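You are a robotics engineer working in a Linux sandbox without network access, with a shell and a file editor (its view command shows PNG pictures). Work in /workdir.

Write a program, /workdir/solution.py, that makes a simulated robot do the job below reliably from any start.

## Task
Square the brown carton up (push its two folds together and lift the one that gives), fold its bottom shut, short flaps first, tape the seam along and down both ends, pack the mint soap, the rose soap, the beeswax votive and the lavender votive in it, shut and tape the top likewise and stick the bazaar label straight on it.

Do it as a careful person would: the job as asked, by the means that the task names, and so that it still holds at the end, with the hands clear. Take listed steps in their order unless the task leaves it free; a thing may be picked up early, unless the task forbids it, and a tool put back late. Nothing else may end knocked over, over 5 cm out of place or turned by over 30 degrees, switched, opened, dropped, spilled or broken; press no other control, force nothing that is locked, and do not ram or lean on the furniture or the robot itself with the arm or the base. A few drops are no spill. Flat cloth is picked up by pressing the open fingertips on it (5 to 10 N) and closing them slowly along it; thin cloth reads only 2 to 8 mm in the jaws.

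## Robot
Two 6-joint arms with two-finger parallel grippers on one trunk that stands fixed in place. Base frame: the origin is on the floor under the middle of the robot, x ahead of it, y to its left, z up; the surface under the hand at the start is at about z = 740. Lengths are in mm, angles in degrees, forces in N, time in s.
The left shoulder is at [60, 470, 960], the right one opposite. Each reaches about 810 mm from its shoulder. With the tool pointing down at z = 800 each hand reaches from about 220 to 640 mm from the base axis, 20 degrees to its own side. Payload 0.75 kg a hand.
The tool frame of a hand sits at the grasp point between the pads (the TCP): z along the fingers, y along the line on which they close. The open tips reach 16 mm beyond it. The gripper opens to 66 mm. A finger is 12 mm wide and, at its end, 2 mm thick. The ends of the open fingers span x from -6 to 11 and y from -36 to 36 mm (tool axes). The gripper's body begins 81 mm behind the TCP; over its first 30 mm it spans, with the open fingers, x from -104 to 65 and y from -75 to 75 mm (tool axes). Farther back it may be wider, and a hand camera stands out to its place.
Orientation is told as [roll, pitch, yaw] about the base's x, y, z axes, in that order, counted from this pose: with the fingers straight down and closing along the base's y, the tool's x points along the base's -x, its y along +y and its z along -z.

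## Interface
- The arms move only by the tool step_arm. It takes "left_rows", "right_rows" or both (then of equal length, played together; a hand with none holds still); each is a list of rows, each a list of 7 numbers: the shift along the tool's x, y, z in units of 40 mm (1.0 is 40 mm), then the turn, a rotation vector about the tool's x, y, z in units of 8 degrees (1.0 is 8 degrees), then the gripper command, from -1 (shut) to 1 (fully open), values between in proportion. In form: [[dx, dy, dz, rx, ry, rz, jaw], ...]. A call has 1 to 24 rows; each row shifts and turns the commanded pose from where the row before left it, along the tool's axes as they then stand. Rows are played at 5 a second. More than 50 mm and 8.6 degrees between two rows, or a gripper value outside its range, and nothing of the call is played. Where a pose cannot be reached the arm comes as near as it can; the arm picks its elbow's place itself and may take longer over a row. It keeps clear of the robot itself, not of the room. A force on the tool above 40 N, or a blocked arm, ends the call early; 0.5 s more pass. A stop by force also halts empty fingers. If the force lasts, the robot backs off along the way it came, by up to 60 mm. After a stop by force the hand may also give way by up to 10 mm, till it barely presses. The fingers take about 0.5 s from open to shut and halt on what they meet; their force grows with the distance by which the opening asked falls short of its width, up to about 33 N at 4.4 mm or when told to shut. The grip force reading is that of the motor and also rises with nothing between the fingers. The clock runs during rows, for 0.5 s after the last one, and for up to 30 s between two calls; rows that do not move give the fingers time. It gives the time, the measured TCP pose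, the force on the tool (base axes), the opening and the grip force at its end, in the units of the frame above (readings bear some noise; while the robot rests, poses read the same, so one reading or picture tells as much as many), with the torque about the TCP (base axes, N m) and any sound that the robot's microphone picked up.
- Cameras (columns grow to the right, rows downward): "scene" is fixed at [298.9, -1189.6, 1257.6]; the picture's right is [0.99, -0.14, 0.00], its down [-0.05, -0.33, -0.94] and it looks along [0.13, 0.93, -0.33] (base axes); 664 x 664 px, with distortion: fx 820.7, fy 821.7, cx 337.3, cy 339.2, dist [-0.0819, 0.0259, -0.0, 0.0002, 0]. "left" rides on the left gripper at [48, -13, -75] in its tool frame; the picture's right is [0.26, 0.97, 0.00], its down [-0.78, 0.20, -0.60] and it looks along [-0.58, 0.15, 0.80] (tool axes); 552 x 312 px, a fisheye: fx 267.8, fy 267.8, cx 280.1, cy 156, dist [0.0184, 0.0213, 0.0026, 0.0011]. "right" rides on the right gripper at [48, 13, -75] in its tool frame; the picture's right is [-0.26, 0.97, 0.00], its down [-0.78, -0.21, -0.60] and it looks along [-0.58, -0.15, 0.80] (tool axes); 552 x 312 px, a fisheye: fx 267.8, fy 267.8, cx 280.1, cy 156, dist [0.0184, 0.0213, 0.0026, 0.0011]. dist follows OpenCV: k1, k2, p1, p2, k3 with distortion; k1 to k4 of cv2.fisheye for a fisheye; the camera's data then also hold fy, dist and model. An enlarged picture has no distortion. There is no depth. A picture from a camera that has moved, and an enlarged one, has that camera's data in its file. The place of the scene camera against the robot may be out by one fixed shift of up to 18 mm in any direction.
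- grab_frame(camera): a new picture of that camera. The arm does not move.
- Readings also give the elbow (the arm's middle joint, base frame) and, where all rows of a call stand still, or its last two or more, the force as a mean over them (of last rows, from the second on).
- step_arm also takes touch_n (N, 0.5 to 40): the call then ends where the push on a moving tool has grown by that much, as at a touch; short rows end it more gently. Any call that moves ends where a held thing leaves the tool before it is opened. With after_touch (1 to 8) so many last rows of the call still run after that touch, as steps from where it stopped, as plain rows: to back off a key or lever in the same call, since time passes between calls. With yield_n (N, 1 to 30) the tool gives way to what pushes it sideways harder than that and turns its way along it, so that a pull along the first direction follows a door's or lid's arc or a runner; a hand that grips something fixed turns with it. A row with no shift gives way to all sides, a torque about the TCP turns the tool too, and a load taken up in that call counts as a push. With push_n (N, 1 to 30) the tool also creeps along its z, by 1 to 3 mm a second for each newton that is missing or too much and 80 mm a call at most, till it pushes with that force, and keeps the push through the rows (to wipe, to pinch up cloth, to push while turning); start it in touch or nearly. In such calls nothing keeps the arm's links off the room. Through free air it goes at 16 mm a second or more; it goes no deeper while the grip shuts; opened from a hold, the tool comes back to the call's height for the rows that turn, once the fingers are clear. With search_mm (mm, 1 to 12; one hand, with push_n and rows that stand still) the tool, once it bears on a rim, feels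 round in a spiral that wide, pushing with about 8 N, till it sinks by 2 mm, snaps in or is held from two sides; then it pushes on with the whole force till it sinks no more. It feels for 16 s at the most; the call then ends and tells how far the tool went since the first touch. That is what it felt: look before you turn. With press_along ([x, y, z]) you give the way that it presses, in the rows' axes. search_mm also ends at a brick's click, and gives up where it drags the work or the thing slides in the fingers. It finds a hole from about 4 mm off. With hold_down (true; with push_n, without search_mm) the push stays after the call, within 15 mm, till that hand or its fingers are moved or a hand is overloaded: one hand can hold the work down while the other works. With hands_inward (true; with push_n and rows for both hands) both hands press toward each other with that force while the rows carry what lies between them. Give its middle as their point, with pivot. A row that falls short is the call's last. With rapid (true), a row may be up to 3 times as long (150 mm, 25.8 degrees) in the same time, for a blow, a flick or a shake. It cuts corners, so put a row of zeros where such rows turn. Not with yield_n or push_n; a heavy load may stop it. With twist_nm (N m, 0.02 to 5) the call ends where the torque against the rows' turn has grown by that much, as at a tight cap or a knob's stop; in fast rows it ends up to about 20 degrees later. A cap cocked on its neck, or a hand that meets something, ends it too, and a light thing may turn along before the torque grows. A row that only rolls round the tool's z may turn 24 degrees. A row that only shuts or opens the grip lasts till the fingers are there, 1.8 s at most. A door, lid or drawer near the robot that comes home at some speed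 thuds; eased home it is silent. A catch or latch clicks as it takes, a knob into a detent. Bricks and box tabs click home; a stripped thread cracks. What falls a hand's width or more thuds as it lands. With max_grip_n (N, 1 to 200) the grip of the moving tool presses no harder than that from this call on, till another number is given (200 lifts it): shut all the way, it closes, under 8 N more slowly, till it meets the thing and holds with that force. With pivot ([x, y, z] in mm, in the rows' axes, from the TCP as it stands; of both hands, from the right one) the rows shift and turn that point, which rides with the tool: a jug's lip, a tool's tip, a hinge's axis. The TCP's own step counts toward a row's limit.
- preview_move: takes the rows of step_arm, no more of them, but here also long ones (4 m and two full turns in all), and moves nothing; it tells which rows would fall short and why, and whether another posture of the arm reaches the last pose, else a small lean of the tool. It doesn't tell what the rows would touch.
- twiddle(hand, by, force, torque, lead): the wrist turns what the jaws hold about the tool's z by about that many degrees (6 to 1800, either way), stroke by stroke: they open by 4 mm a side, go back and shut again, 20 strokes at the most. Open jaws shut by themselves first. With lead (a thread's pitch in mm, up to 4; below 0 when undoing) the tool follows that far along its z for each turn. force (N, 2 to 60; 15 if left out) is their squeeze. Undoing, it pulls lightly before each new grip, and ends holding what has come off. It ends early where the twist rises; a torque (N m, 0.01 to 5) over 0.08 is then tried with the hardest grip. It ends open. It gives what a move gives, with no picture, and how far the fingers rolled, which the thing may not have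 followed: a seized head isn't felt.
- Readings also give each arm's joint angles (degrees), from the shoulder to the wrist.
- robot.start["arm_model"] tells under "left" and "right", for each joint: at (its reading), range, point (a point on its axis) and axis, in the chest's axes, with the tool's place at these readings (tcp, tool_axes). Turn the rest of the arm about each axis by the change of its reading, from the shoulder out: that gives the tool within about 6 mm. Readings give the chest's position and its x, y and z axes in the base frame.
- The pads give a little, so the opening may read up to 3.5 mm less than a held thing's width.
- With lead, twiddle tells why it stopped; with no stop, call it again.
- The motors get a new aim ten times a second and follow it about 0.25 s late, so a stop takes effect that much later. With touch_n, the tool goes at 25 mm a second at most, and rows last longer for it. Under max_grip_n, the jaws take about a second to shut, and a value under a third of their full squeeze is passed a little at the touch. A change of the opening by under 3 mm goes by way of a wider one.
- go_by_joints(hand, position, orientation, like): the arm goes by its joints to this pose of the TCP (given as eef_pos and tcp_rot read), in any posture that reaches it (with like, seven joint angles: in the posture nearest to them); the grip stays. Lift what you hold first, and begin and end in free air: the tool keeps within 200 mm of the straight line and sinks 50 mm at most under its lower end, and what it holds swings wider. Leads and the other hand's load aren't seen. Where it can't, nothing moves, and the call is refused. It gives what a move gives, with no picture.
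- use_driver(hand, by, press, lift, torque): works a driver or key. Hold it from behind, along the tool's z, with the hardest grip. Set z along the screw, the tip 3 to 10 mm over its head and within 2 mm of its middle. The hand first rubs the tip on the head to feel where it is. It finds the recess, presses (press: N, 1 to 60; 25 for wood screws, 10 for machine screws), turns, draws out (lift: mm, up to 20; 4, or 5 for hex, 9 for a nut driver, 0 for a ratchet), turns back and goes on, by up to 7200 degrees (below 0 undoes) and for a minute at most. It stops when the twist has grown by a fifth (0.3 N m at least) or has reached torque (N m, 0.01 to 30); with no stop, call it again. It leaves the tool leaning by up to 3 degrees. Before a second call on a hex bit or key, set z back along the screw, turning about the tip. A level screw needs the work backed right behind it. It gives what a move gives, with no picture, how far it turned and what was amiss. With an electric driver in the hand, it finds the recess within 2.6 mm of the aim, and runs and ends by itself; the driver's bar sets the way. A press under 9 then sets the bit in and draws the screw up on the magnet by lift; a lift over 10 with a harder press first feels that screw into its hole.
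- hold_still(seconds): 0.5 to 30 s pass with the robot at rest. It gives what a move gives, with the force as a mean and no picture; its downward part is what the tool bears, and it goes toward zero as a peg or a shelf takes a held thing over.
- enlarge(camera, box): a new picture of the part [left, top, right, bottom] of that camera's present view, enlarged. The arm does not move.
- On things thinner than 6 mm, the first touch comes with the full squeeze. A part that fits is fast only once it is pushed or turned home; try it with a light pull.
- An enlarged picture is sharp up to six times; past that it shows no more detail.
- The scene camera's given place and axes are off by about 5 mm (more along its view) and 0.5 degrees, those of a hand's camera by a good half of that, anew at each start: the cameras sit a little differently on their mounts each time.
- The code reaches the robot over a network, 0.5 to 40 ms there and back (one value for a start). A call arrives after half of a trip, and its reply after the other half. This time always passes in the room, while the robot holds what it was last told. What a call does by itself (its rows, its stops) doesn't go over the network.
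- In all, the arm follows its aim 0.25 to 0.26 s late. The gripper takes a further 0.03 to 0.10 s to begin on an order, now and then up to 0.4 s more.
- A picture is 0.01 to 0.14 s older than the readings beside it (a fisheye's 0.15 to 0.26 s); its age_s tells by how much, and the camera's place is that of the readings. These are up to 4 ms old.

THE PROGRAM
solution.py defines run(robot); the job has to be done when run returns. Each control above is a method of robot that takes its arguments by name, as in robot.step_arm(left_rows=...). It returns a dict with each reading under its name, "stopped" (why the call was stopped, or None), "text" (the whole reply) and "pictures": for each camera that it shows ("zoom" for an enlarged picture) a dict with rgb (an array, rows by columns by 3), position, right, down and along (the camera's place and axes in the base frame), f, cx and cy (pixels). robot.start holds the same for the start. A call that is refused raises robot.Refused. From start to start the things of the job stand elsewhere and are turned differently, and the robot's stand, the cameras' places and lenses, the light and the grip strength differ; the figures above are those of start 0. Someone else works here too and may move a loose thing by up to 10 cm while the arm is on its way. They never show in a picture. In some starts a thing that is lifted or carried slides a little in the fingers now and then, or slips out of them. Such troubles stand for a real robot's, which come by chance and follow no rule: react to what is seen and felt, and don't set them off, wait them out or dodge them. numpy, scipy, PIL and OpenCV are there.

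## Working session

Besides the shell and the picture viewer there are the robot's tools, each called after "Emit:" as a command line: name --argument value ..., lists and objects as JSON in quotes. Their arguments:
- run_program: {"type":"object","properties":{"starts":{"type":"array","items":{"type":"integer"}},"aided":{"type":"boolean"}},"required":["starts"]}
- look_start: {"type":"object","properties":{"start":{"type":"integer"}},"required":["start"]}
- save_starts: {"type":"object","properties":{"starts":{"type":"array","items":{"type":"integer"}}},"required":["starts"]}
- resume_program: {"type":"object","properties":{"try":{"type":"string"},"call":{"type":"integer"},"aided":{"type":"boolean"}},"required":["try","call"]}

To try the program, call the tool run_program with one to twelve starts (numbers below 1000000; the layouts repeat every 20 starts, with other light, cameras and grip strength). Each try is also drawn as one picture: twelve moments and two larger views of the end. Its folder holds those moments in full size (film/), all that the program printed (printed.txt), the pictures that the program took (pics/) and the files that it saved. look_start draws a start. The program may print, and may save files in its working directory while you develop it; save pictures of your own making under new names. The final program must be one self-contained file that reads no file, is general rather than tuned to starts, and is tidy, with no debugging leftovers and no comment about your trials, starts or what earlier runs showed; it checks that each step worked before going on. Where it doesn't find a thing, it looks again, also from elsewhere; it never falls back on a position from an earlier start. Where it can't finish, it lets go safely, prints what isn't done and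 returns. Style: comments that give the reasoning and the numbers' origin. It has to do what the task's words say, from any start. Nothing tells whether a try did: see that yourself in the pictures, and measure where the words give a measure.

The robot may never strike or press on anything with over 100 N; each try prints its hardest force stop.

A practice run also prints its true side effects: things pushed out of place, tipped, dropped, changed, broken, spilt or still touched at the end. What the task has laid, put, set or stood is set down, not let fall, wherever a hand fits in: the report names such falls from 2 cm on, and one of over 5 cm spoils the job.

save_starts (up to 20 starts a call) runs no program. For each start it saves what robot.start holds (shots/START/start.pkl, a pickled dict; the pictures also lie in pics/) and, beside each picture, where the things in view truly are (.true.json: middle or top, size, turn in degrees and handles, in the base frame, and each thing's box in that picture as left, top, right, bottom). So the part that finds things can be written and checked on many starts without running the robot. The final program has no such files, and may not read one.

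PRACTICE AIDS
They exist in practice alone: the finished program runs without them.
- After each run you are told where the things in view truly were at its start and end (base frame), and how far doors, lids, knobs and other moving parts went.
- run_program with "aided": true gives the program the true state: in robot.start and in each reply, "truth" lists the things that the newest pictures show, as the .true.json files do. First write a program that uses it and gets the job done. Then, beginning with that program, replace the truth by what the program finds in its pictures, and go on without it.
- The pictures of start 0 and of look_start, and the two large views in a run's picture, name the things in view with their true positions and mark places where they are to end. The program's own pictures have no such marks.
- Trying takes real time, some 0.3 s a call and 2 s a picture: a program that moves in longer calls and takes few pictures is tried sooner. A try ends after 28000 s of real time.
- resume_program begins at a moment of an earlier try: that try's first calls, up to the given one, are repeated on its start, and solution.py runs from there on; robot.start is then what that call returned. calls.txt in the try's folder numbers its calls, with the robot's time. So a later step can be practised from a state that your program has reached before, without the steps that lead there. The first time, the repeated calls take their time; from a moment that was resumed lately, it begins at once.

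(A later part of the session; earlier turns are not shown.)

```bash
cd /workdir; cat fin/07goods.py fin/08open.py
```

```text
# ---------------------------------------------------------------- moving the goods

PACKING_LEANS = 25, 30      # steeper, the hand does not reach the carton's floor; flatter, it meets the rim
HANDOVER = vec(335, 65, TABLE_Z)      # beside the carton, where both hands reach well
Grip = namedtuple("Grip", "lean side turn")      # turn: of the hand's azimuth against the thing's yaw


def is_soap(name):
    return "soap" in name


def holding(name, place, grip, rise=0.0):
    """The tool's pose as it grips a good at a place: across a soap's width, or round a votive's upper half."""
    R = turn(Z, place[2] + grip.turn) @ turn(X, grip.side) @ aim(0, grip.lean)
    return Row(level(place, TABLE_Z + (24 if is_soap(name) else 30) + rise), R)


def footprint(boxes):
    """Points round the edges of boxes, seen from above."""
    ring = np.array([a + (b - a) * t for a, b in zip(SQUARE, np.roll(SQUARE, -1, 0)) for t in np.arange(0, 1, 0.1)])
    return np.vstack([box.p + (np.clip(ring / norm(ring)[:, None] if box.round else ring, -1, 1) * box.half[:2]) @ box.R.T[:2]
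                      for box in boxes])


def apart(points, boxes):
    """The least level distance from each of the points to the upright boxes."""
    return np.min([box_gaps(box._replace(half=box.half + Z * 1000), points) for box in boxes], 0)


class Mover(Finder):
    """Picks the goods up and sets them down."""

    def grip_plan(self, hand, name, leans, sides=(0,), jaw=OPEN, place=None):
        """(plan, grip) for taking a good with that hand, or (None, None) if the hand finds no room."""
        options = {}
        for grip in product(leans, sides, (90, -90) if is_soap(name) else range(-180, 180, 15)):
            row = holding(name, self.places[name] if place is None else place, Grip(*grip))
            way = [Row(row.p - row.R[:, 2] * 35 + Z * 40, row.R, jaw), row, Row(row.p + Z * 60, row.R)]
            options[Grip(*grip)] = way, -abs(grip[0] - 28) / 4 - abs(grip[1]) / 3
        plan = self.choose(hand, options.values(), jaw, (name,), 12)
        if plan is None or plan.gap < 1 or plan.worth < -25:
            return None, None
        return plan, next(grip for grip, (way, _) in options.items() if way is plan.way)

    def grip_plans(self, name):
        """The hands' ways to take a good, best first; then those that lean oddly and narrow the jaws."""
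        for leans, sides, jaw in (((15, 28, 40), (0,), OPEN), (range(-24, 64, 8), (0, -9, 9, -18, 18), 58)):
            found = [pair for hand in SIDE if (pair := self.grip_plan(hand, name, leans, sides, jaw))[0]]
            yield from sorted(found, key=lambda pair: -pair[0].worth)

    def take(self, name, plan, grip):
        """Grips a good and lifts it. Tells whether it is held; if not, its place is known anew."""
        hand, arm = plan.hand, self.arms[plan.hand]
        self.park(*set(SIDE) - {hand})
        above = self.begin(plan, f"grip the {name}")[0]
        if self.find(name, [self.look(hand)]) > 15 or norm(arm.p - above.p) > 1:
            return False
        row = holding(name, self.places[name], grip)
        row = Row(row.p, row.R if is_soap(name) else above.R)
        if not self.move(hand, Row(row.p - row.R[:, 2] * 20 + Z * 15, row.R), row, speed=80, may_stop=True):
            self.move(hand, Row(jaw=SHUT), STAY, STAY, max_grip_n=20)
            # The goods are 46 and 48 across, less what the pads give.
            if 40 < arm.opening < 51 and not self.move(hand, Row(row.p + Z * 60), speed=100, may_stop=True):
                self.forget(name)
                arm.load = np.array([[*(row.R.T @ (-Z * 11)), 42 if is_soap(name) else 31]])
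                return True
        self.move(hand, Row(jaw=OPEN), STAY, Row(above.p))
        self.find(name)
        return False

    def put(self, name, plan):
        """Sets the held good down at the end of the plan's way and draws the hand back along it."""
        arm = self.arms[plan.hand]
        *over, down = self.begin(plan, f"set the {name} down")
        self.move(plan.hand, *over[1:], Row(down.p + Z * 8), speed=80)
        self.feel(plan.hand, -Z, 24, lag=2)
        self.move(plan.hand, Row(jaw=arm.opening + 11), STAY, STAY)
        arm.load = np.zeros((0, 4))
        self.move(plan.hand, *over[::-1], speed=90)

    def free_spots(self, hand, name, kept_free):
        """Places on the table in that hand's reach, best first: those with room, near where the hands pass things."""
        spots = (CELLS + Z * TABLE_Z)[::4, ::4].reshape(-1, 3)
        things = [box for other, boxes in self.room.items() for box in boxes if other not in ("table", name)]
        things += at_place([block((-150, -17, TABLE_Z), 0, (200, 120, 1))], self.places["tape gun"])      # the hand's room
        room = np.minimum(apart(spots, things) - 45, apart(spots, kept_free) - 30)
        good = ((room > 0) & (norm((spots - shoulder(hand))[:, :2]) < 630)
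                & (spots[:, 0] > self.edges[0] + 42) & (spots[:, 1] < self.edges[1] - 42))
        return spots[good][np.argsort((norm(spots - HANDOVER) / 6 - np.minimum(room, 30))[good])]

    def setting_plan(self, hand, name, grip, kept_free, for_packing):
        """(plan, place) for setting a good down outside those boxes, or (None, None)."""
        for spot in self.free_spots(hand, name, kept_free)[:60]:
            options = []
            for az in range(-180, 180, 15):
                place = vec(*spot[:2], az - grip.turn)
                askew = abs(wrap(az - 75, 180)) * is_soap(name)      # from the way the right hand points there
                if apart(footprint(at_place(GOODS[name].solid, place)), kept_free).min() > 3:
                    options.append(([holding(name, place, grip, 60), holding(name, place, grip)], -askew / 4, place))
            plan = self.choose(hand, [option[:2] for option in options], 58, (name,), 10)
            if plan and plan.gap > 4:
                place = next(place for way, _, place in options if way is plan.way)
                packing = for_packing and self.grip_plan("right", name, PACKING_LEANS, place=place)[0]
                if not for_packing or packing and packing.worth > 4:
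                    return plan, place
        return None, None

    def moving_plans(self, name, kept_free, for_packing):
        for plan, grip in self.grip_plans(name):
            setting, place = self.setting_plan(plan.hand, name, grip, kept_free, for_packing)
            if setting:
                return plan, grip, setting, place
        return None

    def relocate(self, name, kept_free, for_packing=False):
        """Sets a good down outside those boxes, and if so asked where the right hand can take it for packing."""
        for _ in range(4):
            plans = self.moving_plans(name, kept_free, for_packing)
            if plans is None:
                return False
            plan, grip, setting, place = plans
            if self.take(name, plan, grip):
                self.put(name, setting)
                self.note(name, place)
                self.find(name, [self.look(plan.hand)])
                return True
        raise Trouble(f"the {name} could not be taken")

    def clear_away(self, name, kept_free, for_packing=False):
        """Relocates a good; where the hands find no room for that, its neighbours go first."""
        others = [other for other in GOODS if other != name and len(self.places[other]) == 3]
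        others.sort(key=lambda other: norm((self.places[other] - self.places[name])[:2]))
        while not self.relocate(name, kept_free, for_packing):
            if not others:
                raise Trouble(f"no way is found to move the {name}")
            wanted = [block(self.places[name], 0, (150, 150, 1), True)] + [block(HANDOVER, 0, (110, 110, 1), True)] * for_packing
            self.relocate(others.pop(0), kept_free + wanted)

    def in_the_way(self, boxes, plans=()):
        """The goods that stand in those boxes or would be brushed by a hand that follows one of the plans."""
        gaps = [self.room.gaps(plan.hand, plan.qs, self.arms[plan.hand].balls(SHUT)) for plan in plans]
        return [name for name in GOODS if name in self.places
                and (apart(footprint(self.room[name]), boxes).min() < 0 or any(each[name].min() < 3 for each in gaps))]


# ---------------------------------------------------------------- squaring the carton and standing it up

SEAM = 133.0      # the seam's azimuth at which the right wrist gets the gun over both ends of the carton
OVERBEND = 139.0      # a crease springs back by about 40 %, so the walls are pressed to their stop at 135


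def flat_outline(place, margin=0.0):
    return block(level(place, TABLE_Z), place[2], vec(LONG + WIDE, 2 * (HINGES[1] + FLAP), 0) + 2 * margin)


def folds_apart(a, b):
    """How far the flat carton's two folds are from each other at two places."""
    return sum(norm(level(a - b, 0) + (heading(a[2]) - heading(b[2])) * s * (LONG + WIDE) / 2) for s in (1, -1))


def dragged(place, spot, stroke):
    """The flat carton's places as a spot of it is drawn along; friction resists turning as if at 130 mm out."""
    places = [place]
    for _ in range(6):
        lever = np.cross(Z, turn(Z, places[-1][2]) @ spot)
        spin = lever @ stroke / 6 / (130 ** 2 + spot @ spot)
        places.append(places[-1] + stroke / 6 - lever * spin + Z * math.degrees(spin))
    return places


def fold_arc(left_fold, u, skew):
    """Where the right fold is when the walls stand at that angle."""
    return left_fold + u * (LONG + WIDE * cosd(skew)) + Z * WIDE * sind(skew)


def at_fold(foot, R, height):
    """A leaning hand whose lower fingertip stands on the table, opened till the upper one is that high over foot.

    A flat carton gives only if it is pushed within a millimetre or two of its creases' axes; pushed
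    at its boards' outer corners, it locks. The arm is not that exact, but the table and the jaws are.
    """
    across = R[:, 1] * np.sign(R[2, 1])
    span = height / across[2]
    return tip_row(foot + Z * height - across * span / 2, R, max(span - 5, SHUT))      # each tip is 2.5 thick


class Opener(Mover):
    """Turns the flat carton into a tube that stands with its bottom flaps up."""

    @property
    def spot(self):
        """Where both hands reach all round the carton, and far enough on the table to press on it."""
        return vec(max(400, self.edges[0] + 85), -195, 0)

    def squaring_plans(self, place, least):
        """The left and the right hand's ways to square the carton at a place; None if worth less than least."""
        u, found = heading(place[2]), []
        for skip, offset in product(((), tuple(GOODS)), (0, -25, 25)):
            fold = level(place, TABLE_Z) - u * (LONG + WIDE) / 2 + np.cross(Z, u) * offset
            options = {"left": [], "right": []}
            for lean, roll, yaw in product((32, 27, 37), (90, -90), (0, -15, 15, -30, 30)):
                merit = -abs(yaw) / 5 - abs(lean - 32) / 2 - abs(offset) / 15 - 5 * len(skip) / 4
                # Each hand leans from outside, the left one more in the end, to clear the rising wall.
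                R, end = aim(place[2] + yaw, lean, roll), aim(place[2] + yaw, 43, roll)
                options["left"].append(([at_fold(fold - u * 6 + Z * z, R, BOARD) for z in (70, 0)]
                                        + [at_fold(fold + Z * 12, end, BOARD)], merit))
                R, height = aim(place[2] + 180 + yaw, lean, roll), BOARD + WIDE * sind(2)
                options["right"].append(([at_fold(fold + u * (LONG + WIDE + 7) + Z * z, R, height) for z in (70, 0)]
                                         + [at_fold(fold_arc(fold, u, skew), R, height) for skew in (45, 90, OVERBEND)], merit))
            plans = [self.choose(hand, options[hand], 12, ("flat", "carton", *skip), 12) for hand in SIDE]
            if all(plans) and min(plan.worth for plan in plans) > least:
                found.append(plans)
        return max(found, key=lambda plans: plans[0].worth + plans[1].worth, default=None)

    def standing_plan(self, lying):
        """The right hand's way to pinch the upper bottom flap, let the tube hang from it and stand it on the spot."""
        az, hinge = lying.yaw + 90, lying.hinge(1)
        hang = vec(max(hinge[0] - 18, 350), np.clip(hinge[1], -260, -130), 990)
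        goal = self.spot + heading(SEAM - 90) * (WIDE + BOARD) / 2 + Z * (TABLE_Z + 2 * HINGES[1] + FLAP)
        options = []
        for lean, roll, side in product((85, 77, 69), (90, -90), (0, -15, 15, -30, 30)):
            def pose(p, az, lean):
                return Row(p - aim(az, lean)[:, 2] * FLAP / 2, aim(az, lean, roll) @ turn(Y, side))
            # The hand comes in slanting, over the robot's stand. The hanging tube bends the crease by 5 degrees.
            ahead = hinge - heading(az) * 68
            options.append(([pose(ahead + Z * 50, az, 66), pose(ahead - Z * 8, az, 66), pose(hinge, az, lean),
                             pose(hinge + Z * 50, az, lean), pose(hinge + (hang - hinge) * 0.8 + Z * 8, az, 55),
                             pose(hang, az, -5), pose(goal + Z * 30, SEAM - 90, -5), pose(goal + Z * 2, SEAM - 90, -5),
                             pose(goal + Z * 62, SEAM - 90, 5)],
                            -abs(side) / 5 - (85 - lean) / 4))
        return self.choose("right", options, 60, ("flat", "carton", *GOODS), 15)

    def squaring_place(self):
        """The nearest place for the flat carton at which both hands can square it, and their plans for that."""
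        here = self.places["flat carton"]
        others = [vec(*place) for place in product(range(380, 481, 25), range(-320, -139, 20), range(-110, -59, 10))]
        fixed = footprint(self.room["tape gun"] + self.room["label"])
        for place in [here] + sorted(others, key=lambda other: folds_apart(other, here)):
            least = -9 if place is here else 2      # a drag falls short, so it aims at a clearly better place
            if place is not here and apart(fixed, [flat_outline(place)]).min() < 20:
                continue
            left_fold = level(place, 0) - heading(place[2]) * (LONG + WIDE) / 2
            standing = self.standing_plan(Carton.lying(*left_fold[:2], place[2], 80))
            if standing and standing.worth > least and (plans := self.squaring_plans(place, least)):
                return place, plans
        raise Trouble("there is no place where both hands can square the carton")

    def drag(self, goal, kept_free):
        """One stroke toward the goal with the open fingertips pressed on the flat carton."""
        place, options = self.places["flat carton"], []
        fixed = footprint(self.room["tape gun"] + self.room["label"])
        nearest = min(apart(fixed, [flat_outline(place)]).min(), 12)
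        for a, b in product(range(-150, 151, 50), (-40, 0, 40)):      # on the walls, which do not give
            spot = vec(a, b, 0)
            start, end = (level(x, TABLE_Z + 12) + turn(Z, x[2]) @ spot for x in (place, goal))
            for share in (1.15, 0.6):
                stroke = (end - start) * share
                places = dragged(place, spot, stroke)
                if min(apart(fixed, [flat_outline(x)]).min() for x in places) >= nearest - 2:
                    for lean in (5, 20, 35):
                        R = aim(azimuth(start - shoulder("right")), lean)
                        way = [tip_row(tip, R, OPEN) for tip in (start + Z * 50, start, start + stroke)]
                        options.append((way, -folds_apart(places[-1], goal) / 2 - lean / 5, places))
        plan = self.choose("right", [option[:2] for option in options], OPEN, ("flat", *GOODS))
        if plan is None:
            raise Trouble("the flat carton cannot be drawn nearer")
        places = next(places for way, _, places in options if way is plan.way)
        swept = [flat_outline(x, 10) for x in places]
        for name in self.in_the_way(swept, [plan]):
            self.clear_away(name, swept + kept_free)
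        self.park("left")
        _, start, end = self.begin(plan, "drag the carton")
        self.move("right", Row(start.p + Z * 8))
        self.feel("right", -Z, 24, step=2, lag=2)
        z = self.right.at[2]
        self.move("right", Row(level(start.p, z), push=-Z * 7), STAY, Row(level(end.p, z)), STAY,
                  Row(push=NIL), Row(end.p + Z * 50), speed=60)
        self.note("flat carton", places[-1])
        self.find("flat carton", [self.look_at("right", level(self.places["flat carton"], TABLE_Z), 380)])

    def lay_ready(self):
        """Brings the flat carton to where it can be squared, with the goods out of the way; gives the plans."""
        for _ in range(10):
            place, plans = self.squaring_place()
            behind = unit(level(-plans[0].way[0].R[:, 2], 0))
            kept_free = [block(self.spot, SEAM, (LONG + 70, WIDE + 70, 1)), flat_outline(place, 10),
                         block(plans[0].way[0].p + behind * 50, azimuth(behind), (120, 70, 1))]
            if place is not self.places["flat carton"]:
                self.drag(place, kept_free)
                continue
            for name in self.in_the_way(kept_free[:1], plans):
                self.clear_away(name, kept_free)
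            self.park(*SIDE)
            self.begin(plans[0], "reach the left fold")
            self.begin(plans[1], "reach the right fold")
            if self.find("flat carton", [self.look(hand) for hand in SIDE]) < 8 and all(
                    norm(self.arms[plan.hand].p - plan.way[0].p) < 1 for plan in plans):
                return plans
        raise Trouble("the flat carton could not be laid ready")

    def push_open(self, left, right, skew):
        """Pushes the right fold toward the left one, which a fingertip stops, and lifts it round its arc."""
        u, L, R = heading(self.places["flat carton"][2]), self.left, self.right
        start = right.way[1].p - u * 7 - fold_arc(NIL, u, 2)
        flat = (right.way[1].p - left.way[1].p) @ u - 9      # between the hands, once both touch
        planted = (left, right) if skew < 6 else (left,)
        self.together({plan.hand: [Row(plan.way[1].p + Z * 12), Row(plan.way[1].p - Z * 3, push=-Z * 3), STAY]
                       for plan in planted}, speed=50)
        for arm in (self.arms[plan.hand] for plan in planted):
            self.move(arm.hand, Row(level(arm.p, arm.at[2] - 0.5)))
        if skew < 6:
            for _ in range(6):
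                before = R.at
                self.move("right", Row(R.p - u * 6, push=-Z * 2 - u * 3))
                if (R.at - L.at) @ u < flat + 3 and (before - R.at) @ u < 3:
                    break
            start = R.at - fold_arc(NIL, u, 2)
        else:      # a fold that is already up does not lock, and gives way unfelt
            beside = fold_arc(start, u, skew) + (u * cosd(skew / 2) + Z * sind(skew / 2)) * 20
            self.move("right", Row(beside + Z * 40), Row(beside))

        def arc(angle, force):
            """The fingertip stays in the notch between the fold's boards if it presses along the short wall."""
            inward = -u * cosd(angle) - Z * sind(angle)
            return Row(fold_arc(start, u, angle) + inward * min(2, angle / 20), push=inward * force)

        def lift(force, *angles, stay=STAY):
            nonlocal start
            before, way = L.at, [arc(max(angle, skew), force) for angle in angles]
            held = [stay._replace(push=u * 0.8 * force * cosd(angles[-1]))] * len(way)
            stop = self.together({"left": held, "right": way}, may_stop=True)
            start = start + u * min((L.at - before) @ u, 0)      # the carton follows as the left arm gives way
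            return stop

        # The creases need 10 N along the carton to give, up to about 30 degrees, and then less and less.
        if lift(6, 2, 10) or lift(13, 10, 14, 14) or lift(12, 22, 30) or lift(8, 38, 45) or (R.at - L.at) @ u > flat - 30:
            self.together({"left": [Row(push=NIL)], "right": [Row(right.way[1].p + Z * 3, push=NIL)]})
            self.together({plan.hand: [plan.way[0]] for plan in (left, right)})
            return
        lift(6, 52, 60)
        lift(5, 70, 80, stay=Row(L.p + left.way[2].p - left.way[1].p - u * 6, left.way[2].R))
        lift(5, 87, 95)
        self.move("left", Row(push=NIL), Row(L.p - L.R[:, 2] * 50), Row(L.p - u * 110 + Z * 150), speed=120)
        # Past upright, the fingertip's height alone sets the angle.
        there = np.linspace(95, OVERBEND, 6)
        self.move("right", *(arc(angle, 4) for angle in there), STAY, STAY, *(arc(angle, 0) for angle in there[::-1]),
                  Row(arc(90, 0).p + Z * 45), speed=50)

    def see_lying(self, *skews):
        """Finds the tube as it lies on a long wall; gives the place that it would have if it were flat."""
        c = self.carton
        fold = c.wall(3) - c.R[:, 0] * LONG / 2
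        looks = ("right", 30, 50), ("left", -40, 45), ("right", 70, 30)
        if not self.see_tube(Carton.lying, [vec(*fold[:2], c.yaw, skew) for skew in skews], (20, 20, 8, 12), looks):
            raise Trouble("the carton is not seen lying")
        c = self.carton
        return level(c.wall(3) + c.R[:, 0] * WIDE / 2, c.yaw)

    def square(self):
        """Opens the flat carton till it stays nearly square by itself."""
        plans, skew = self.lay_ready(), 2.0
        for _ in range(5):
            place = self.places["flat carton"]
            self.push_open(*plans, skew)
            self.forget("flat carton")
            self.note_carton(Carton.lying(*(place - heading(place[2]) * (LONG + WIDE) / 2)[:2], place[2], 80))
            self.park("left")
            place, skew = self.see_lying(80, 45, 15, 3), self.carton.skew
            if skew > 72:
                return
            self.note("flat carton", place)
            plans = self.squaring_plans(place, -30)
            if plans is None:
                break
            self.park("right")
            for plan in plans:
                rise = Z * WIDE * sind(skew) * (plan.hand == "right")
                self.go(plan.hand, plan.way[0]._replace(p=plan.way[0].p + rise), plan.qs[0])
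        raise Trouble("the carton does not stay square")

    def stand_up(self):
        """Stands the squared tube on the spot, bottom flaps up."""
        for _ in range(3):
            lying = self.carton
            way = self.begin(self.standing_plan(lying), "pinch the carton's flap")
            self.move("right", Row(jaw=60), *way[1:3], speed=100)
            self.move("right", Row(jaw=SHUT), STAY, STAY, max_grip_n=200)
            self.move("right", *way[3:7], speed=100)
            self.move("right", way[7], speed=40)
            self.move("right", Row(jaw=45), STAY, way[8])
            self.note_carton(Carton.standing(*self.spot[:2], SEAM, lying.skew, *[0] * 8))
            try:
                self.see_carton()
                return
            except Trouble:
                self.note_carton(lying)
                self.see_lying(lying.skew)
        raise Trouble("the carton could not be stood up")
```

```bash
cd /workdir; cat fin/09flaps.py fin/10tape.py
```

```text
# ---------------------------------------------------------------- folding the flaps

# Tip paths as (inward, up) from a flap's crease, with the force (inward, down) to push with. A flap is
# ploughed over level and only then pressed down, as a fingertip that sticks to it would drag the carton.
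BACKSTOP = [(-70, 58, 0, 0), (-55, -15, 0, 0), (-5, -15, 0, 0), (-5, -15, 2.5, 0), (-5, -15, 3.5, 0),
            (-5, -15, 2.5, 0), (-5, -15, 0, 0), (-5, -15, 0, 0)]
NEAR_PLOUGH = [(-66, 90, 0, 0), (-56, 56, 0, 0), (-2, 60, 2, 0), (22, 58, 4, 0), (66, 48, 5, 3), (66, 25, 3, 6),
               (58, 5, 0, 11), (58, 3, 0, 18)]
FAR_PLOUGH = [(-90, 60, 0, 0), (-40, 60, 0, 0), (-2, 62, 1, 0), (24, 60, 2, 1), (40, 54, 3, 2), (50, 46, 3, 3),
              (55, 36, 3, 4), (57, 25, 2, 6), (59, 14, 2, 7), (61, 5, 1, 11), (61, 3, 0, 20)]
STRADDLE = 38.0      # across the seam, between the two fingertips that hold both long flaps down
END_LOOKS = ("right", SEAM, 55), ("right", 90, 40), ("right", 40, 30)


def ploughing(c, k, along, marks, R, jaw=SHUT):
    """With open jaws, it is the rear fingertip that follows the marks."""
    ahead = R[:, 1] * np.sign(-c.out(k) @ R[:, 1]) * jaw / 2
    return [tip_row(c.by_hinge(k, inward, up, along) + ahead, R, jaw, -c.out(k) * level_force - Z * down_force)
            for inward, up, level_force, down_force in marks]


def pointing(az, direction, roll):
    """Tool axes that are rolled about the level line at az, and then swung to point along direction."""
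    axis = np.cross(heading(az), direction)
    return from_rotvec(axis / max(norm(axis), 1e-9) * math.degrees(math.asin(min(1, norm(axis))))) @ aim(az, 90, roll)


def clamping(hand, centre, yaw, roll, lean, gap=0.0, force=10.0):
    """A shut fingertip on the middle of an end wall, pressing toward the other hand."""
    az = yaw + 180 * (hand == "left")
    R = pointing(az, aim(az if hand == "left" or lean == 90 else 100, lean)[:, 2], roll)
    return tip_row(centre - heading(az) * (LONG / 2 + BOARD + gap), R, SHUT, heading(az) * force)


class Folder(Opener):
    """Folds the flaps of the standing carton, and shifts it or turns it over."""

    def bend_short(self, k):
        """Bends a short flap over by a light pinch; the table takes the couple, so the carton stays put."""
        c, options = self.carton, []
        az, first = azimuth(c.out(k)), c.folds[k]
        for roll, side, along, last in product((90, -90), (0, -10, 10, -20, 20), (0, -15, 15), (10, 25)):
            def pose(fold, lean, r=61):
                # Once the flap turns on between the fingertips, its edge parts them.
                gape = (c.out(k) * cosd(lean) + Z * sind(lean)) * (FLAP - r) * sind(fold - lean)
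                return tip_row(c.on_flap(k, fold, r, along) - gape / 2, aim(az, lean, roll) @ turn(Y, side))
            way = [pose(first, first, 105)._replace(jaw=50)] + [pose(fold, fold) for fold in np.linspace(first, 30, 4)]
            way += [pose(30 + 55 * t, 30 + (last - 30) * t) for t in np.linspace(0, 1, 9)[1:]]
            options.append((way, -abs(side) / 10 - abs(along) / 10 - last / 20))
        plan = self.choose("right", options, SHUT, (f"carton flap {k}", "carton wall"))
        way = self.begin(plan, "pinch a short flap")
        self.move("right", way[1], speed=80)
        self.move("right", Row(jaw=SHUT), *[STAY] * 5, max_grip_n=7)
        self.move("right", *way[2:], speed=40)
        p = self.right.p
        self.move("right", Row(jaw=40), STAY, STAY, Row(p + Z * 30 - c.out(k) * 10), Row(p + Z * 85), speed=80, max_grip_n=200)

    def crease_short(self, k):
        """Squeezes a bent short flap against its own wall. It springs back by 45 %, and so comes to lie level."""
        c, options = self.carton, []
        az, first, r = azimuth(c.out(k)), c.folds[k], 43
        marks = [(r * sind(first) - 3, 80, OPEN), (r * sind(first) - 3, r * cosd(first) + 12, OPEN)]
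        marks += [(r * sind(fold), r * cosd(fold) + 2, OPEN) for fold in np.linspace(first, 110, 5)]
        marks += [(33, -28, 45), (21, -37, 26), (9, -40, 10)]      # the inner fingertip, and the opening
        for roll, side, along in product((90, -90), (0, -10, 10), (0, -12, 12)):
            R = aim(az, 0, roll) @ turn(Y, side)
            options.append(([tip_row(c.by_hinge(k, inward - jaw / 2, up, along), R, jaw) for inward, up, jaw in marks],
                            -abs(side) / 10 - abs(along) / 10))
        way = self.begin(self.choose("right", options, OPEN, (f"carton flap {k}", "carton wall")), "crease a short flap")
        self.move("right", *way[1:], STAY, STAY, speed=70)
        self.move("right", *way[-2:-6:-1], Row(way[0].p + Z * 5), speed=70)

    def fold_short_flaps(self):
        for k in (0, 2):
            for _ in range(6):
                fold = self.carton.folds[k]
                if fold > 84:      # any higher, and the long flaps jam on it
                    break
                if fold < 34:
                    self.bend_short(k)
                    self.see_carton({k: 42}, {k: 25}, {})
                else:
                    self.crease_short(k)
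                    self.see_carton({k: 92}, {k: 68}, {k: 150}, {k: 92, 2 - k: 92}, {})
            if self.carton.folds[k] <= 84:
                raise Trouble("a short flap does not stay down")

    def shut_near_flap(self):
        """The right finger ploughs the near long flap over and holds it, while the left one backs the carton."""
        c = self.carton
        self.park(*SIDE)
        options = [(ploughing(c, 3, 25, BACKSTOP, aim(c.yaw + 90 + yaw, lean, 180)), -abs(yaw) / 10 - abs(lean - 68) / 2)
                   for yaw, lean in product(range(0, 60, 10), (60, 65, 70))]
        left = self.begin(self.choose("left", options, SHUT, ("carton",)), "back the carton")
        options = [(ploughing(c, 1, -15, NEAR_PLOUGH, aim(c.yaw - 90 + yaw, lean)), -abs(yaw) / 10 - abs(lean - 40) / 3)
                   for yaw, lean in product((-20, 0, 20, 40), (35, 40, 45, 50))]
        plan = self.choose("right", options, SHUT, ("carton flap 1", "carton flap 3"), other=self.other("right"))
        self.together({"left": left[1:], "right": self.begin(plan, "shut the near long flap")[1:]})
        self.move("left", *left[1::-1], speed=100)

    def shut_far_flap(self):
        """The left hand ploughs the far long flap over and ends with a fingertip on either side of the seam."""
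        c = self.carton
        options = [(ploughing(c, 3, 45, FAR_PLOUGH, aim(c.yaw + 90 + yaw, lean, 180), STRADDLE / sind(yaw)),
                    -abs(yaw - 55) / 5 - abs(lean - 60) / 3) for yaw, lean in product(range(45, 80, 10), range(45, 70, 5))]
        way = self.begin(self.choose("left", options, 55, ("carton",), other=self.other("left")), "shut the far long flap")
        self.steer("left", way[1:], c.out(3))
        self.move("right", Row(push=NIL), Row(self.right.p + Z * 60))

    def shut_long_flaps(self):
        """Shuts both long flaps; the left hand stays to hold them down."""
        for _ in range(3):
            self.centre()
            self.shut_near_flap()
            if self.see_carton({1: 90}, {1: 45}, looks=(("left", -60, 40), ("left", -30, 25))).folds[1] > 78:
                self.shut_far_flap()
                folds = self.see_carton({3: 90}, {3: 65}, {1: 65, 3: 90}, looks=END_LOOKS).folds
                if min(folds[1], folds[3]) > 82:
                    return
            self.let_up(*SIDE)
            self.park("left")
            self.see_carton({1: 45, 3: 45}, {1: 45}, {1: 20, 3: 20})
        raise Trouble("the long flaps could not be shut")

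    def let_up(self, *hands):
        for hand in hands:
            if self.arms[hand].push.any():
                self.move(hand, Row(push=NIL), Row(self.arms[hand].p + Z * 70), speed=80)

    def clamp_plans(self, ways, what):
        """Both hands' plans, the best pair of those that ways(hand, sense, roll) gives for either sense."""
        pairs = [[self.choose(hand, [(ways(hand, sense, roll), 0) for roll in range(-180, 180, 30)], SHUT, ("carton",), 40)
                  for hand in SIDE] for sense in (1, -1)]
        pairs = [pair for pair in pairs if all(pair)]
        if not pairs:
            raise Trouble(f"no way is found to {what}")
        self.park(*SIDE)
        return {plan.hand: self.begin(plan, what) for plan in max(pairs, key=lambda pair: min(plan.worth for plan in pair))}

    def carry(self, over):
        """Takes the carton between two fingertips and slides it to the spot; with over, turns it over on the way."""
        c = self.carton
        grasp = level(c.p, c.p[2] - 34 if over else c.p[2] + 5)      # by its centre of mass
        goal = level(self.spot, TABLE_Z + c.top[2] - grasp[2] + 1 if over else grasp[2])

        def way(hand, sense, roll):
            lean, end = 72 if hand == "left" else 60, roll + 180 * sense * SIDE[hand] * over
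            marks = [(grasp + Z * 60, c.yaw, roll, lean, 35, 0), (grasp, c.yaw, roll, lean, 25, 0),
                     (grasp, c.yaw, roll, lean, 0, 0), (grasp, c.yaw, roll, lean, 0, 10 if over else 6)]
            if over:      # in the air, the tips point at each other and roll as one
                marks += [(grasp + Z * 50, c.yaw, roll, lean)] + [(vec(415, -170, 945), 95, each, 90) for each in np.linspace(roll, end, 7)]
                marks += [(goal + Z * 50, SEAM, end, lean)]
            marks += [(goal, SEAM, end, lean, 0, 10 if over else 6), (goal, SEAM, end, lean, 0, 0),
                      (goal, SEAM, end, lean, 25, 0), (goal + Z * 80, SEAM, end, lean, 35, 0)]
            return [clamping(hand, *mark) for mark in marks]

        ways = self.clamp_plans(way, "turn the carton over" if over else "shift the carton")
        self.together({hand: each[1:] for hand, each in ways.items()})
        folds = np.roll(c.folds, 4) if over else c.folds
        self.note_carton(Carton.standing(*goal[:2], SEAM, 180 - c.skew if over else c.skew, *folds))
        self.park("left")
        self.see_carton()

    def centre(self):
        """Brings the carton back to where the gun reaches both of its ends."""
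        for _ in range(4):
            off = self.carton.p - self.spot
            if abs(off[0]) < 16 and abs(off[1]) < 22 and abs(wrap(self.carton.yaw - SEAM)) < 6:
                return
            self.carry(False)
        raise Trouble("the carton could not be brought to its spot")


# ---------------------------------------------------------------- taping

GUN_Z = 769.0      # the middle of the lying gun, about which the next two points are given
GRIP, ROLLER = vec(-48, -17.3, -5), vec(141.5, -50.5, 0)
GUN_LEAN, GUN_DROOP = 42.0, 11.0      # lifted, the gun sinks between the pads till its handle meets the palm
GUN_SAG = vec(0, -0.35, -0.2, 0, 0, 0)
GUN_BALLS = np.array([(36, 9, 0, 58), (135, -45, 0, 32), (95, -25, 0, 32), (-140, -17, 0, 20), (-100, -17, 0, 20)], float)

# The roller's way as (along the seam, above the top, the gun's tilt, forces along and down); its radius is 12.
# Tape sticks only to a wall that the roller meets first, and the blade clears the far corner only from -60 on.
STRIP_START = [(-150, 20, 15), (-145, -45, 15), (-124, -45, 15), (-124, -45, 15, 7), (-124, -45, 15, 7), (-124, -10, 12, 7)]
STRIP_MIDDLE = [(-50, 5, -8, 1, 4), (0, 5, -15, 1, 4), (50, 5, -35, 1, 3), (100, 6, -60, 1, 2)]
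STRIP_END = [(124, -5, -60, -6), (124, -20, -60, -6), (124, -48, -60, -6), (150, -48, -60), (160, 30, -52), (140, 60, -40)]


def gun_way(place):
    """The right hand's way to the lying gun's handle, from behind, and up with it."""
    p, R = level(place, GUN_Z) + turn(Z, place[2]) @ GRIP, aim(place[2], GUN_LEAN, 180)
    return [Row(p - R[:, 2] * 70 + Z * 30, R, 50), Row(p - R[:, 2] * 40, R), Row(p, R), Row(p + Z * 75, R)]


def gun_in_hand(x):
    """The gun's middle and axes in the tool's frame, from the grip's place on it and the tool's turns against it."""
    axes = (from_rotvec(vec(x[4], 0, x[5])) @ aim(0, x[3], 180)).T
    return -axes @ x[:3], axes


class Taper(Folder):
    """Works the tape gun with the right hand."""

    def __init__(self, robot):
        super().__init__(robot)
        self.gun, self.gun_place = gun_in_hand(vec(*GRIP, GUN_LEAN + GUN_DROOP, 0, 0)), None

    def see_gun_in_hand(self):
        """Measures how the gun sits in the fingers; tells whether it is there."""
        arm, view = self.right, self.look("right")

        def model(x):
            p, R = gun_in_hand(x)
            p, R = arm.at + arm.axes @ (p - R @ Z * GUN_Z), arm.axes @ R
            return [(view, colour, moved(boxes, p, R), moved(screens, p, R)) for colour, boxes, screens in KINDS["tape gun"].parts]

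        found = fit(model, (*GRIP, GUN_LEAN + GUN_DROOP, 0, 0), (8, 1, 4, 6, 2, 2))
        self.gun_fit = found
        self.gun = p, R = gun_in_hand(found.x)
        arm.load = np.column_stack([p + GUN_BALLS[:, :3] @ R.T, GUN_BALLS[:, 3]])
        return 16 < arm.opening < 28 and found.count > 20

    def take_gun(self):
        for _ in range(4):
            self.find("tape gun")
            place = self.places["tape gun"]
            self.begin(self.choose("right", [(gun_way(place), 0)], 50, ("tape gun",)), "grip the tape gun")
            if self.find("tape gun", [self.look("right")]) > 12 or norm(self.right.p - gun_way(place)[0].p) > 1:
                continue
            way = gun_way(self.places["tape gun"])
            self.move("right", way[1], speed=80)
            self.settle("right")
            self.move("right", way[2], speed=80)
            self.move("right", Row(jaw=SHUT), STAY, STAY, STAY, max_grip_n=200)
            if 16 < self.right.opening < 28:      # the handle is 22 thick
                self.right.bias = self.right.bias + GUN_SAG
                if not self.move("right", way[3], STAY, speed=80, may_stop=True) and self.see_gun_in_hand():
                    self.gun_place = self.places["tape gun"] if self.gun_place is None else self.gun_place
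                    self.forget("tape gun")
                    return
                self.move("right", way[2])
                self.drop_gun()
            self.move("right", Row(jaw=50), STAY, *way[1::-1])
        raise Trouble("the tape gun could not be taken")

    def drop_gun(self):
        self.right.bias, self.right.load = self.right.bias - GUN_SAG, np.zeros((0, 4))

    def put_gun(self):
        """Lays the gun where it was. Its nose lands first, and it turns level between the pads."""
        p, R = self.gun
        grip = -R.T @ p
        way = gun_way(self.gun_place + level(turn(Z, self.gun_place[2]) @ (grip - GRIP), 0))
        down = way[2].p + Z * (grip - GRIP)[2]
        self.begin(self.choose("right", [([way[3]], 0)], 22), "lay the tape gun down")
        self.move("right", Row(down + Z * 9), speed=60)
        self.feel("right", -Z, 21, lag=2)
        self.move("right", Row(jaw=50), STAY, STAY)
        self.drop_gun()
        self.move("right", Row(self.right.p + Z * 6), *way[1::-1], speed=80)
        self.note("tape gun", self.gun_place)
        self.find("tape gun", [self.look("right")])

    def rolling(self, along, up, tilt, push_along=0.0, push_down=0.0):
        """The tool's pose for a mark of the roller's way."""
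        e, (p, R) = self.carton.out(1) @ turn(Z, 90), self.gun
        nose, back = e * sind(tilt) - Z * cosd(tilt), -e * cosd(tilt) - Z * sind(tilt)
        axes = np.column_stack([nose, back, np.cross(nose, back)]) @ R.T
        return Row(self.carton.top + e * along + Z * up - axes @ (p + R @ ROLLER), axes, SHUT, e * push_along - Z * push_down)

    def roll(self, *marks, speed=50.0):
        """Takes the roller through the marks, and gives its place as (along, across, up)."""
        for a, b in zip([self.mark] + list(marks), marks):
            # The gun turns about its roller, which straight legs of the tool follow only if they are short.
            a, b = (np.pad(vec(*mark), (0, 5 - len(mark))) for mark in (a, b))
            self.legs += [self.rolling(*mark) for mark in np.linspace(a, b, int(abs(a[2] - b[2]) / 6) + 2)[1:]]
        self.move("right", *self.legs, speed=speed)
        self.mark, self.legs = marks[-1], []
        p, R = self.gun
        return (self.right.at + self.right.axes @ (p + R @ ROLLER) - self.carton.top) @ self.carton.R

    def holding_plan(self, strip):
        """The left hand's way to press the carton down behind the roller, clear of the gun at the far wall."""
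        c = self.carton
        points, radii = arm_balls("right", strip.qs[-len(strip.qs) // 3::2], self.right.balls(22))
        other = points.reshape(-1, 3), np.tile(radii, len(points))
        options = []
        for along, yaw, lean, roll in product((35, 15, -5), range(0, 60, 10), (45, 55, 65), (180, 0)):
            marks = [(-20, 60, 0, 0), (58, 25, 0, 0), (58, 3, 0, 0), (58, 3, 0, 13)]
            options.append((ploughing(c, 3, along, marks, aim(c.yaw + 90 + yaw, lean, roll)), along / 10))
        return self.choose("left", options, SHUT, ("carton",), other=other)

    def seal(self):
        """Shuts the long flaps and tapes them."""
        self.shut_long_flaps()
        self.take_gun()
        self.lay_strip()
        self.put_gun()
        self.park("left")
        folds = self.see_carton({}, {1: 50, 3: 50}, looks=END_LOOKS).folds
        if min(folds[1], folds[3]) < 78:
            raise Trouble("the tape does not hold the flaps")

    def lay_strip(self):
        """Lays tape from the near end wall over the seam and down the far one, while the left hand holds the carton."""
        marks = STRIP_START + STRIP_MIDDLE + STRIP_END
        plan = self.choose("right", [([self.rolling(*mark) for mark in marks], 0)], 22, ("carton",))
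        self.begin(plan, "run the tape gun over the carton")
        hold = self.holding_plan(plan)
        if hold is None or not self.see_gun_in_hand():
            raise Trouble("the tape cannot be laid")
        self.heard, self.mark, self.legs = "", STRIP_START[0], []
        self.roll(STRIP_START[1], speed=80)
        self.settle("right")
        self.roll(*STRIP_START[2:-1])
        wall = self.roll(STRIP_START[-1], speed=30)[0]
        # Pressed on the wall, the roller jumps forward as it tops the corner; so it never loses touch.
        for up in range(-6, 25, 3):
            along = self.roll((-124, up, 10, 7))[0]
            if along > wall + 15:
                break
        self.roll((along, up, 8, 1), (along + 6, 5, 5, 1, 4), (along + 8, 5, 5, 1, 4), speed=25)
        self.roll(*STRIP_MIDDLE[:2])
        self.move("left", Row(push=NIL), Row(self.left.p + Z * 30), speed=80)
        self.go("left", hold.way[0], hold.qs[0])
        top = self.roll(*STRIP_MIDDLE[2:])[2]
        self.move("left", *hold.way[1:], STAY)
        for along in range(108, 150, 4):
            if self.roll((along, 6, -60, 1, 2))[2] < top - 5:
                break
        self.roll((along, -3, -60, -2), *STRIP_END[:2], speed=15)
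        self.roll(*STRIP_END[2:4], speed=30)
        self.roll(*STRIP_END[4:])
        self.move("left", Row(push=NIL), *hold.way[1::-1], speed=80)
```

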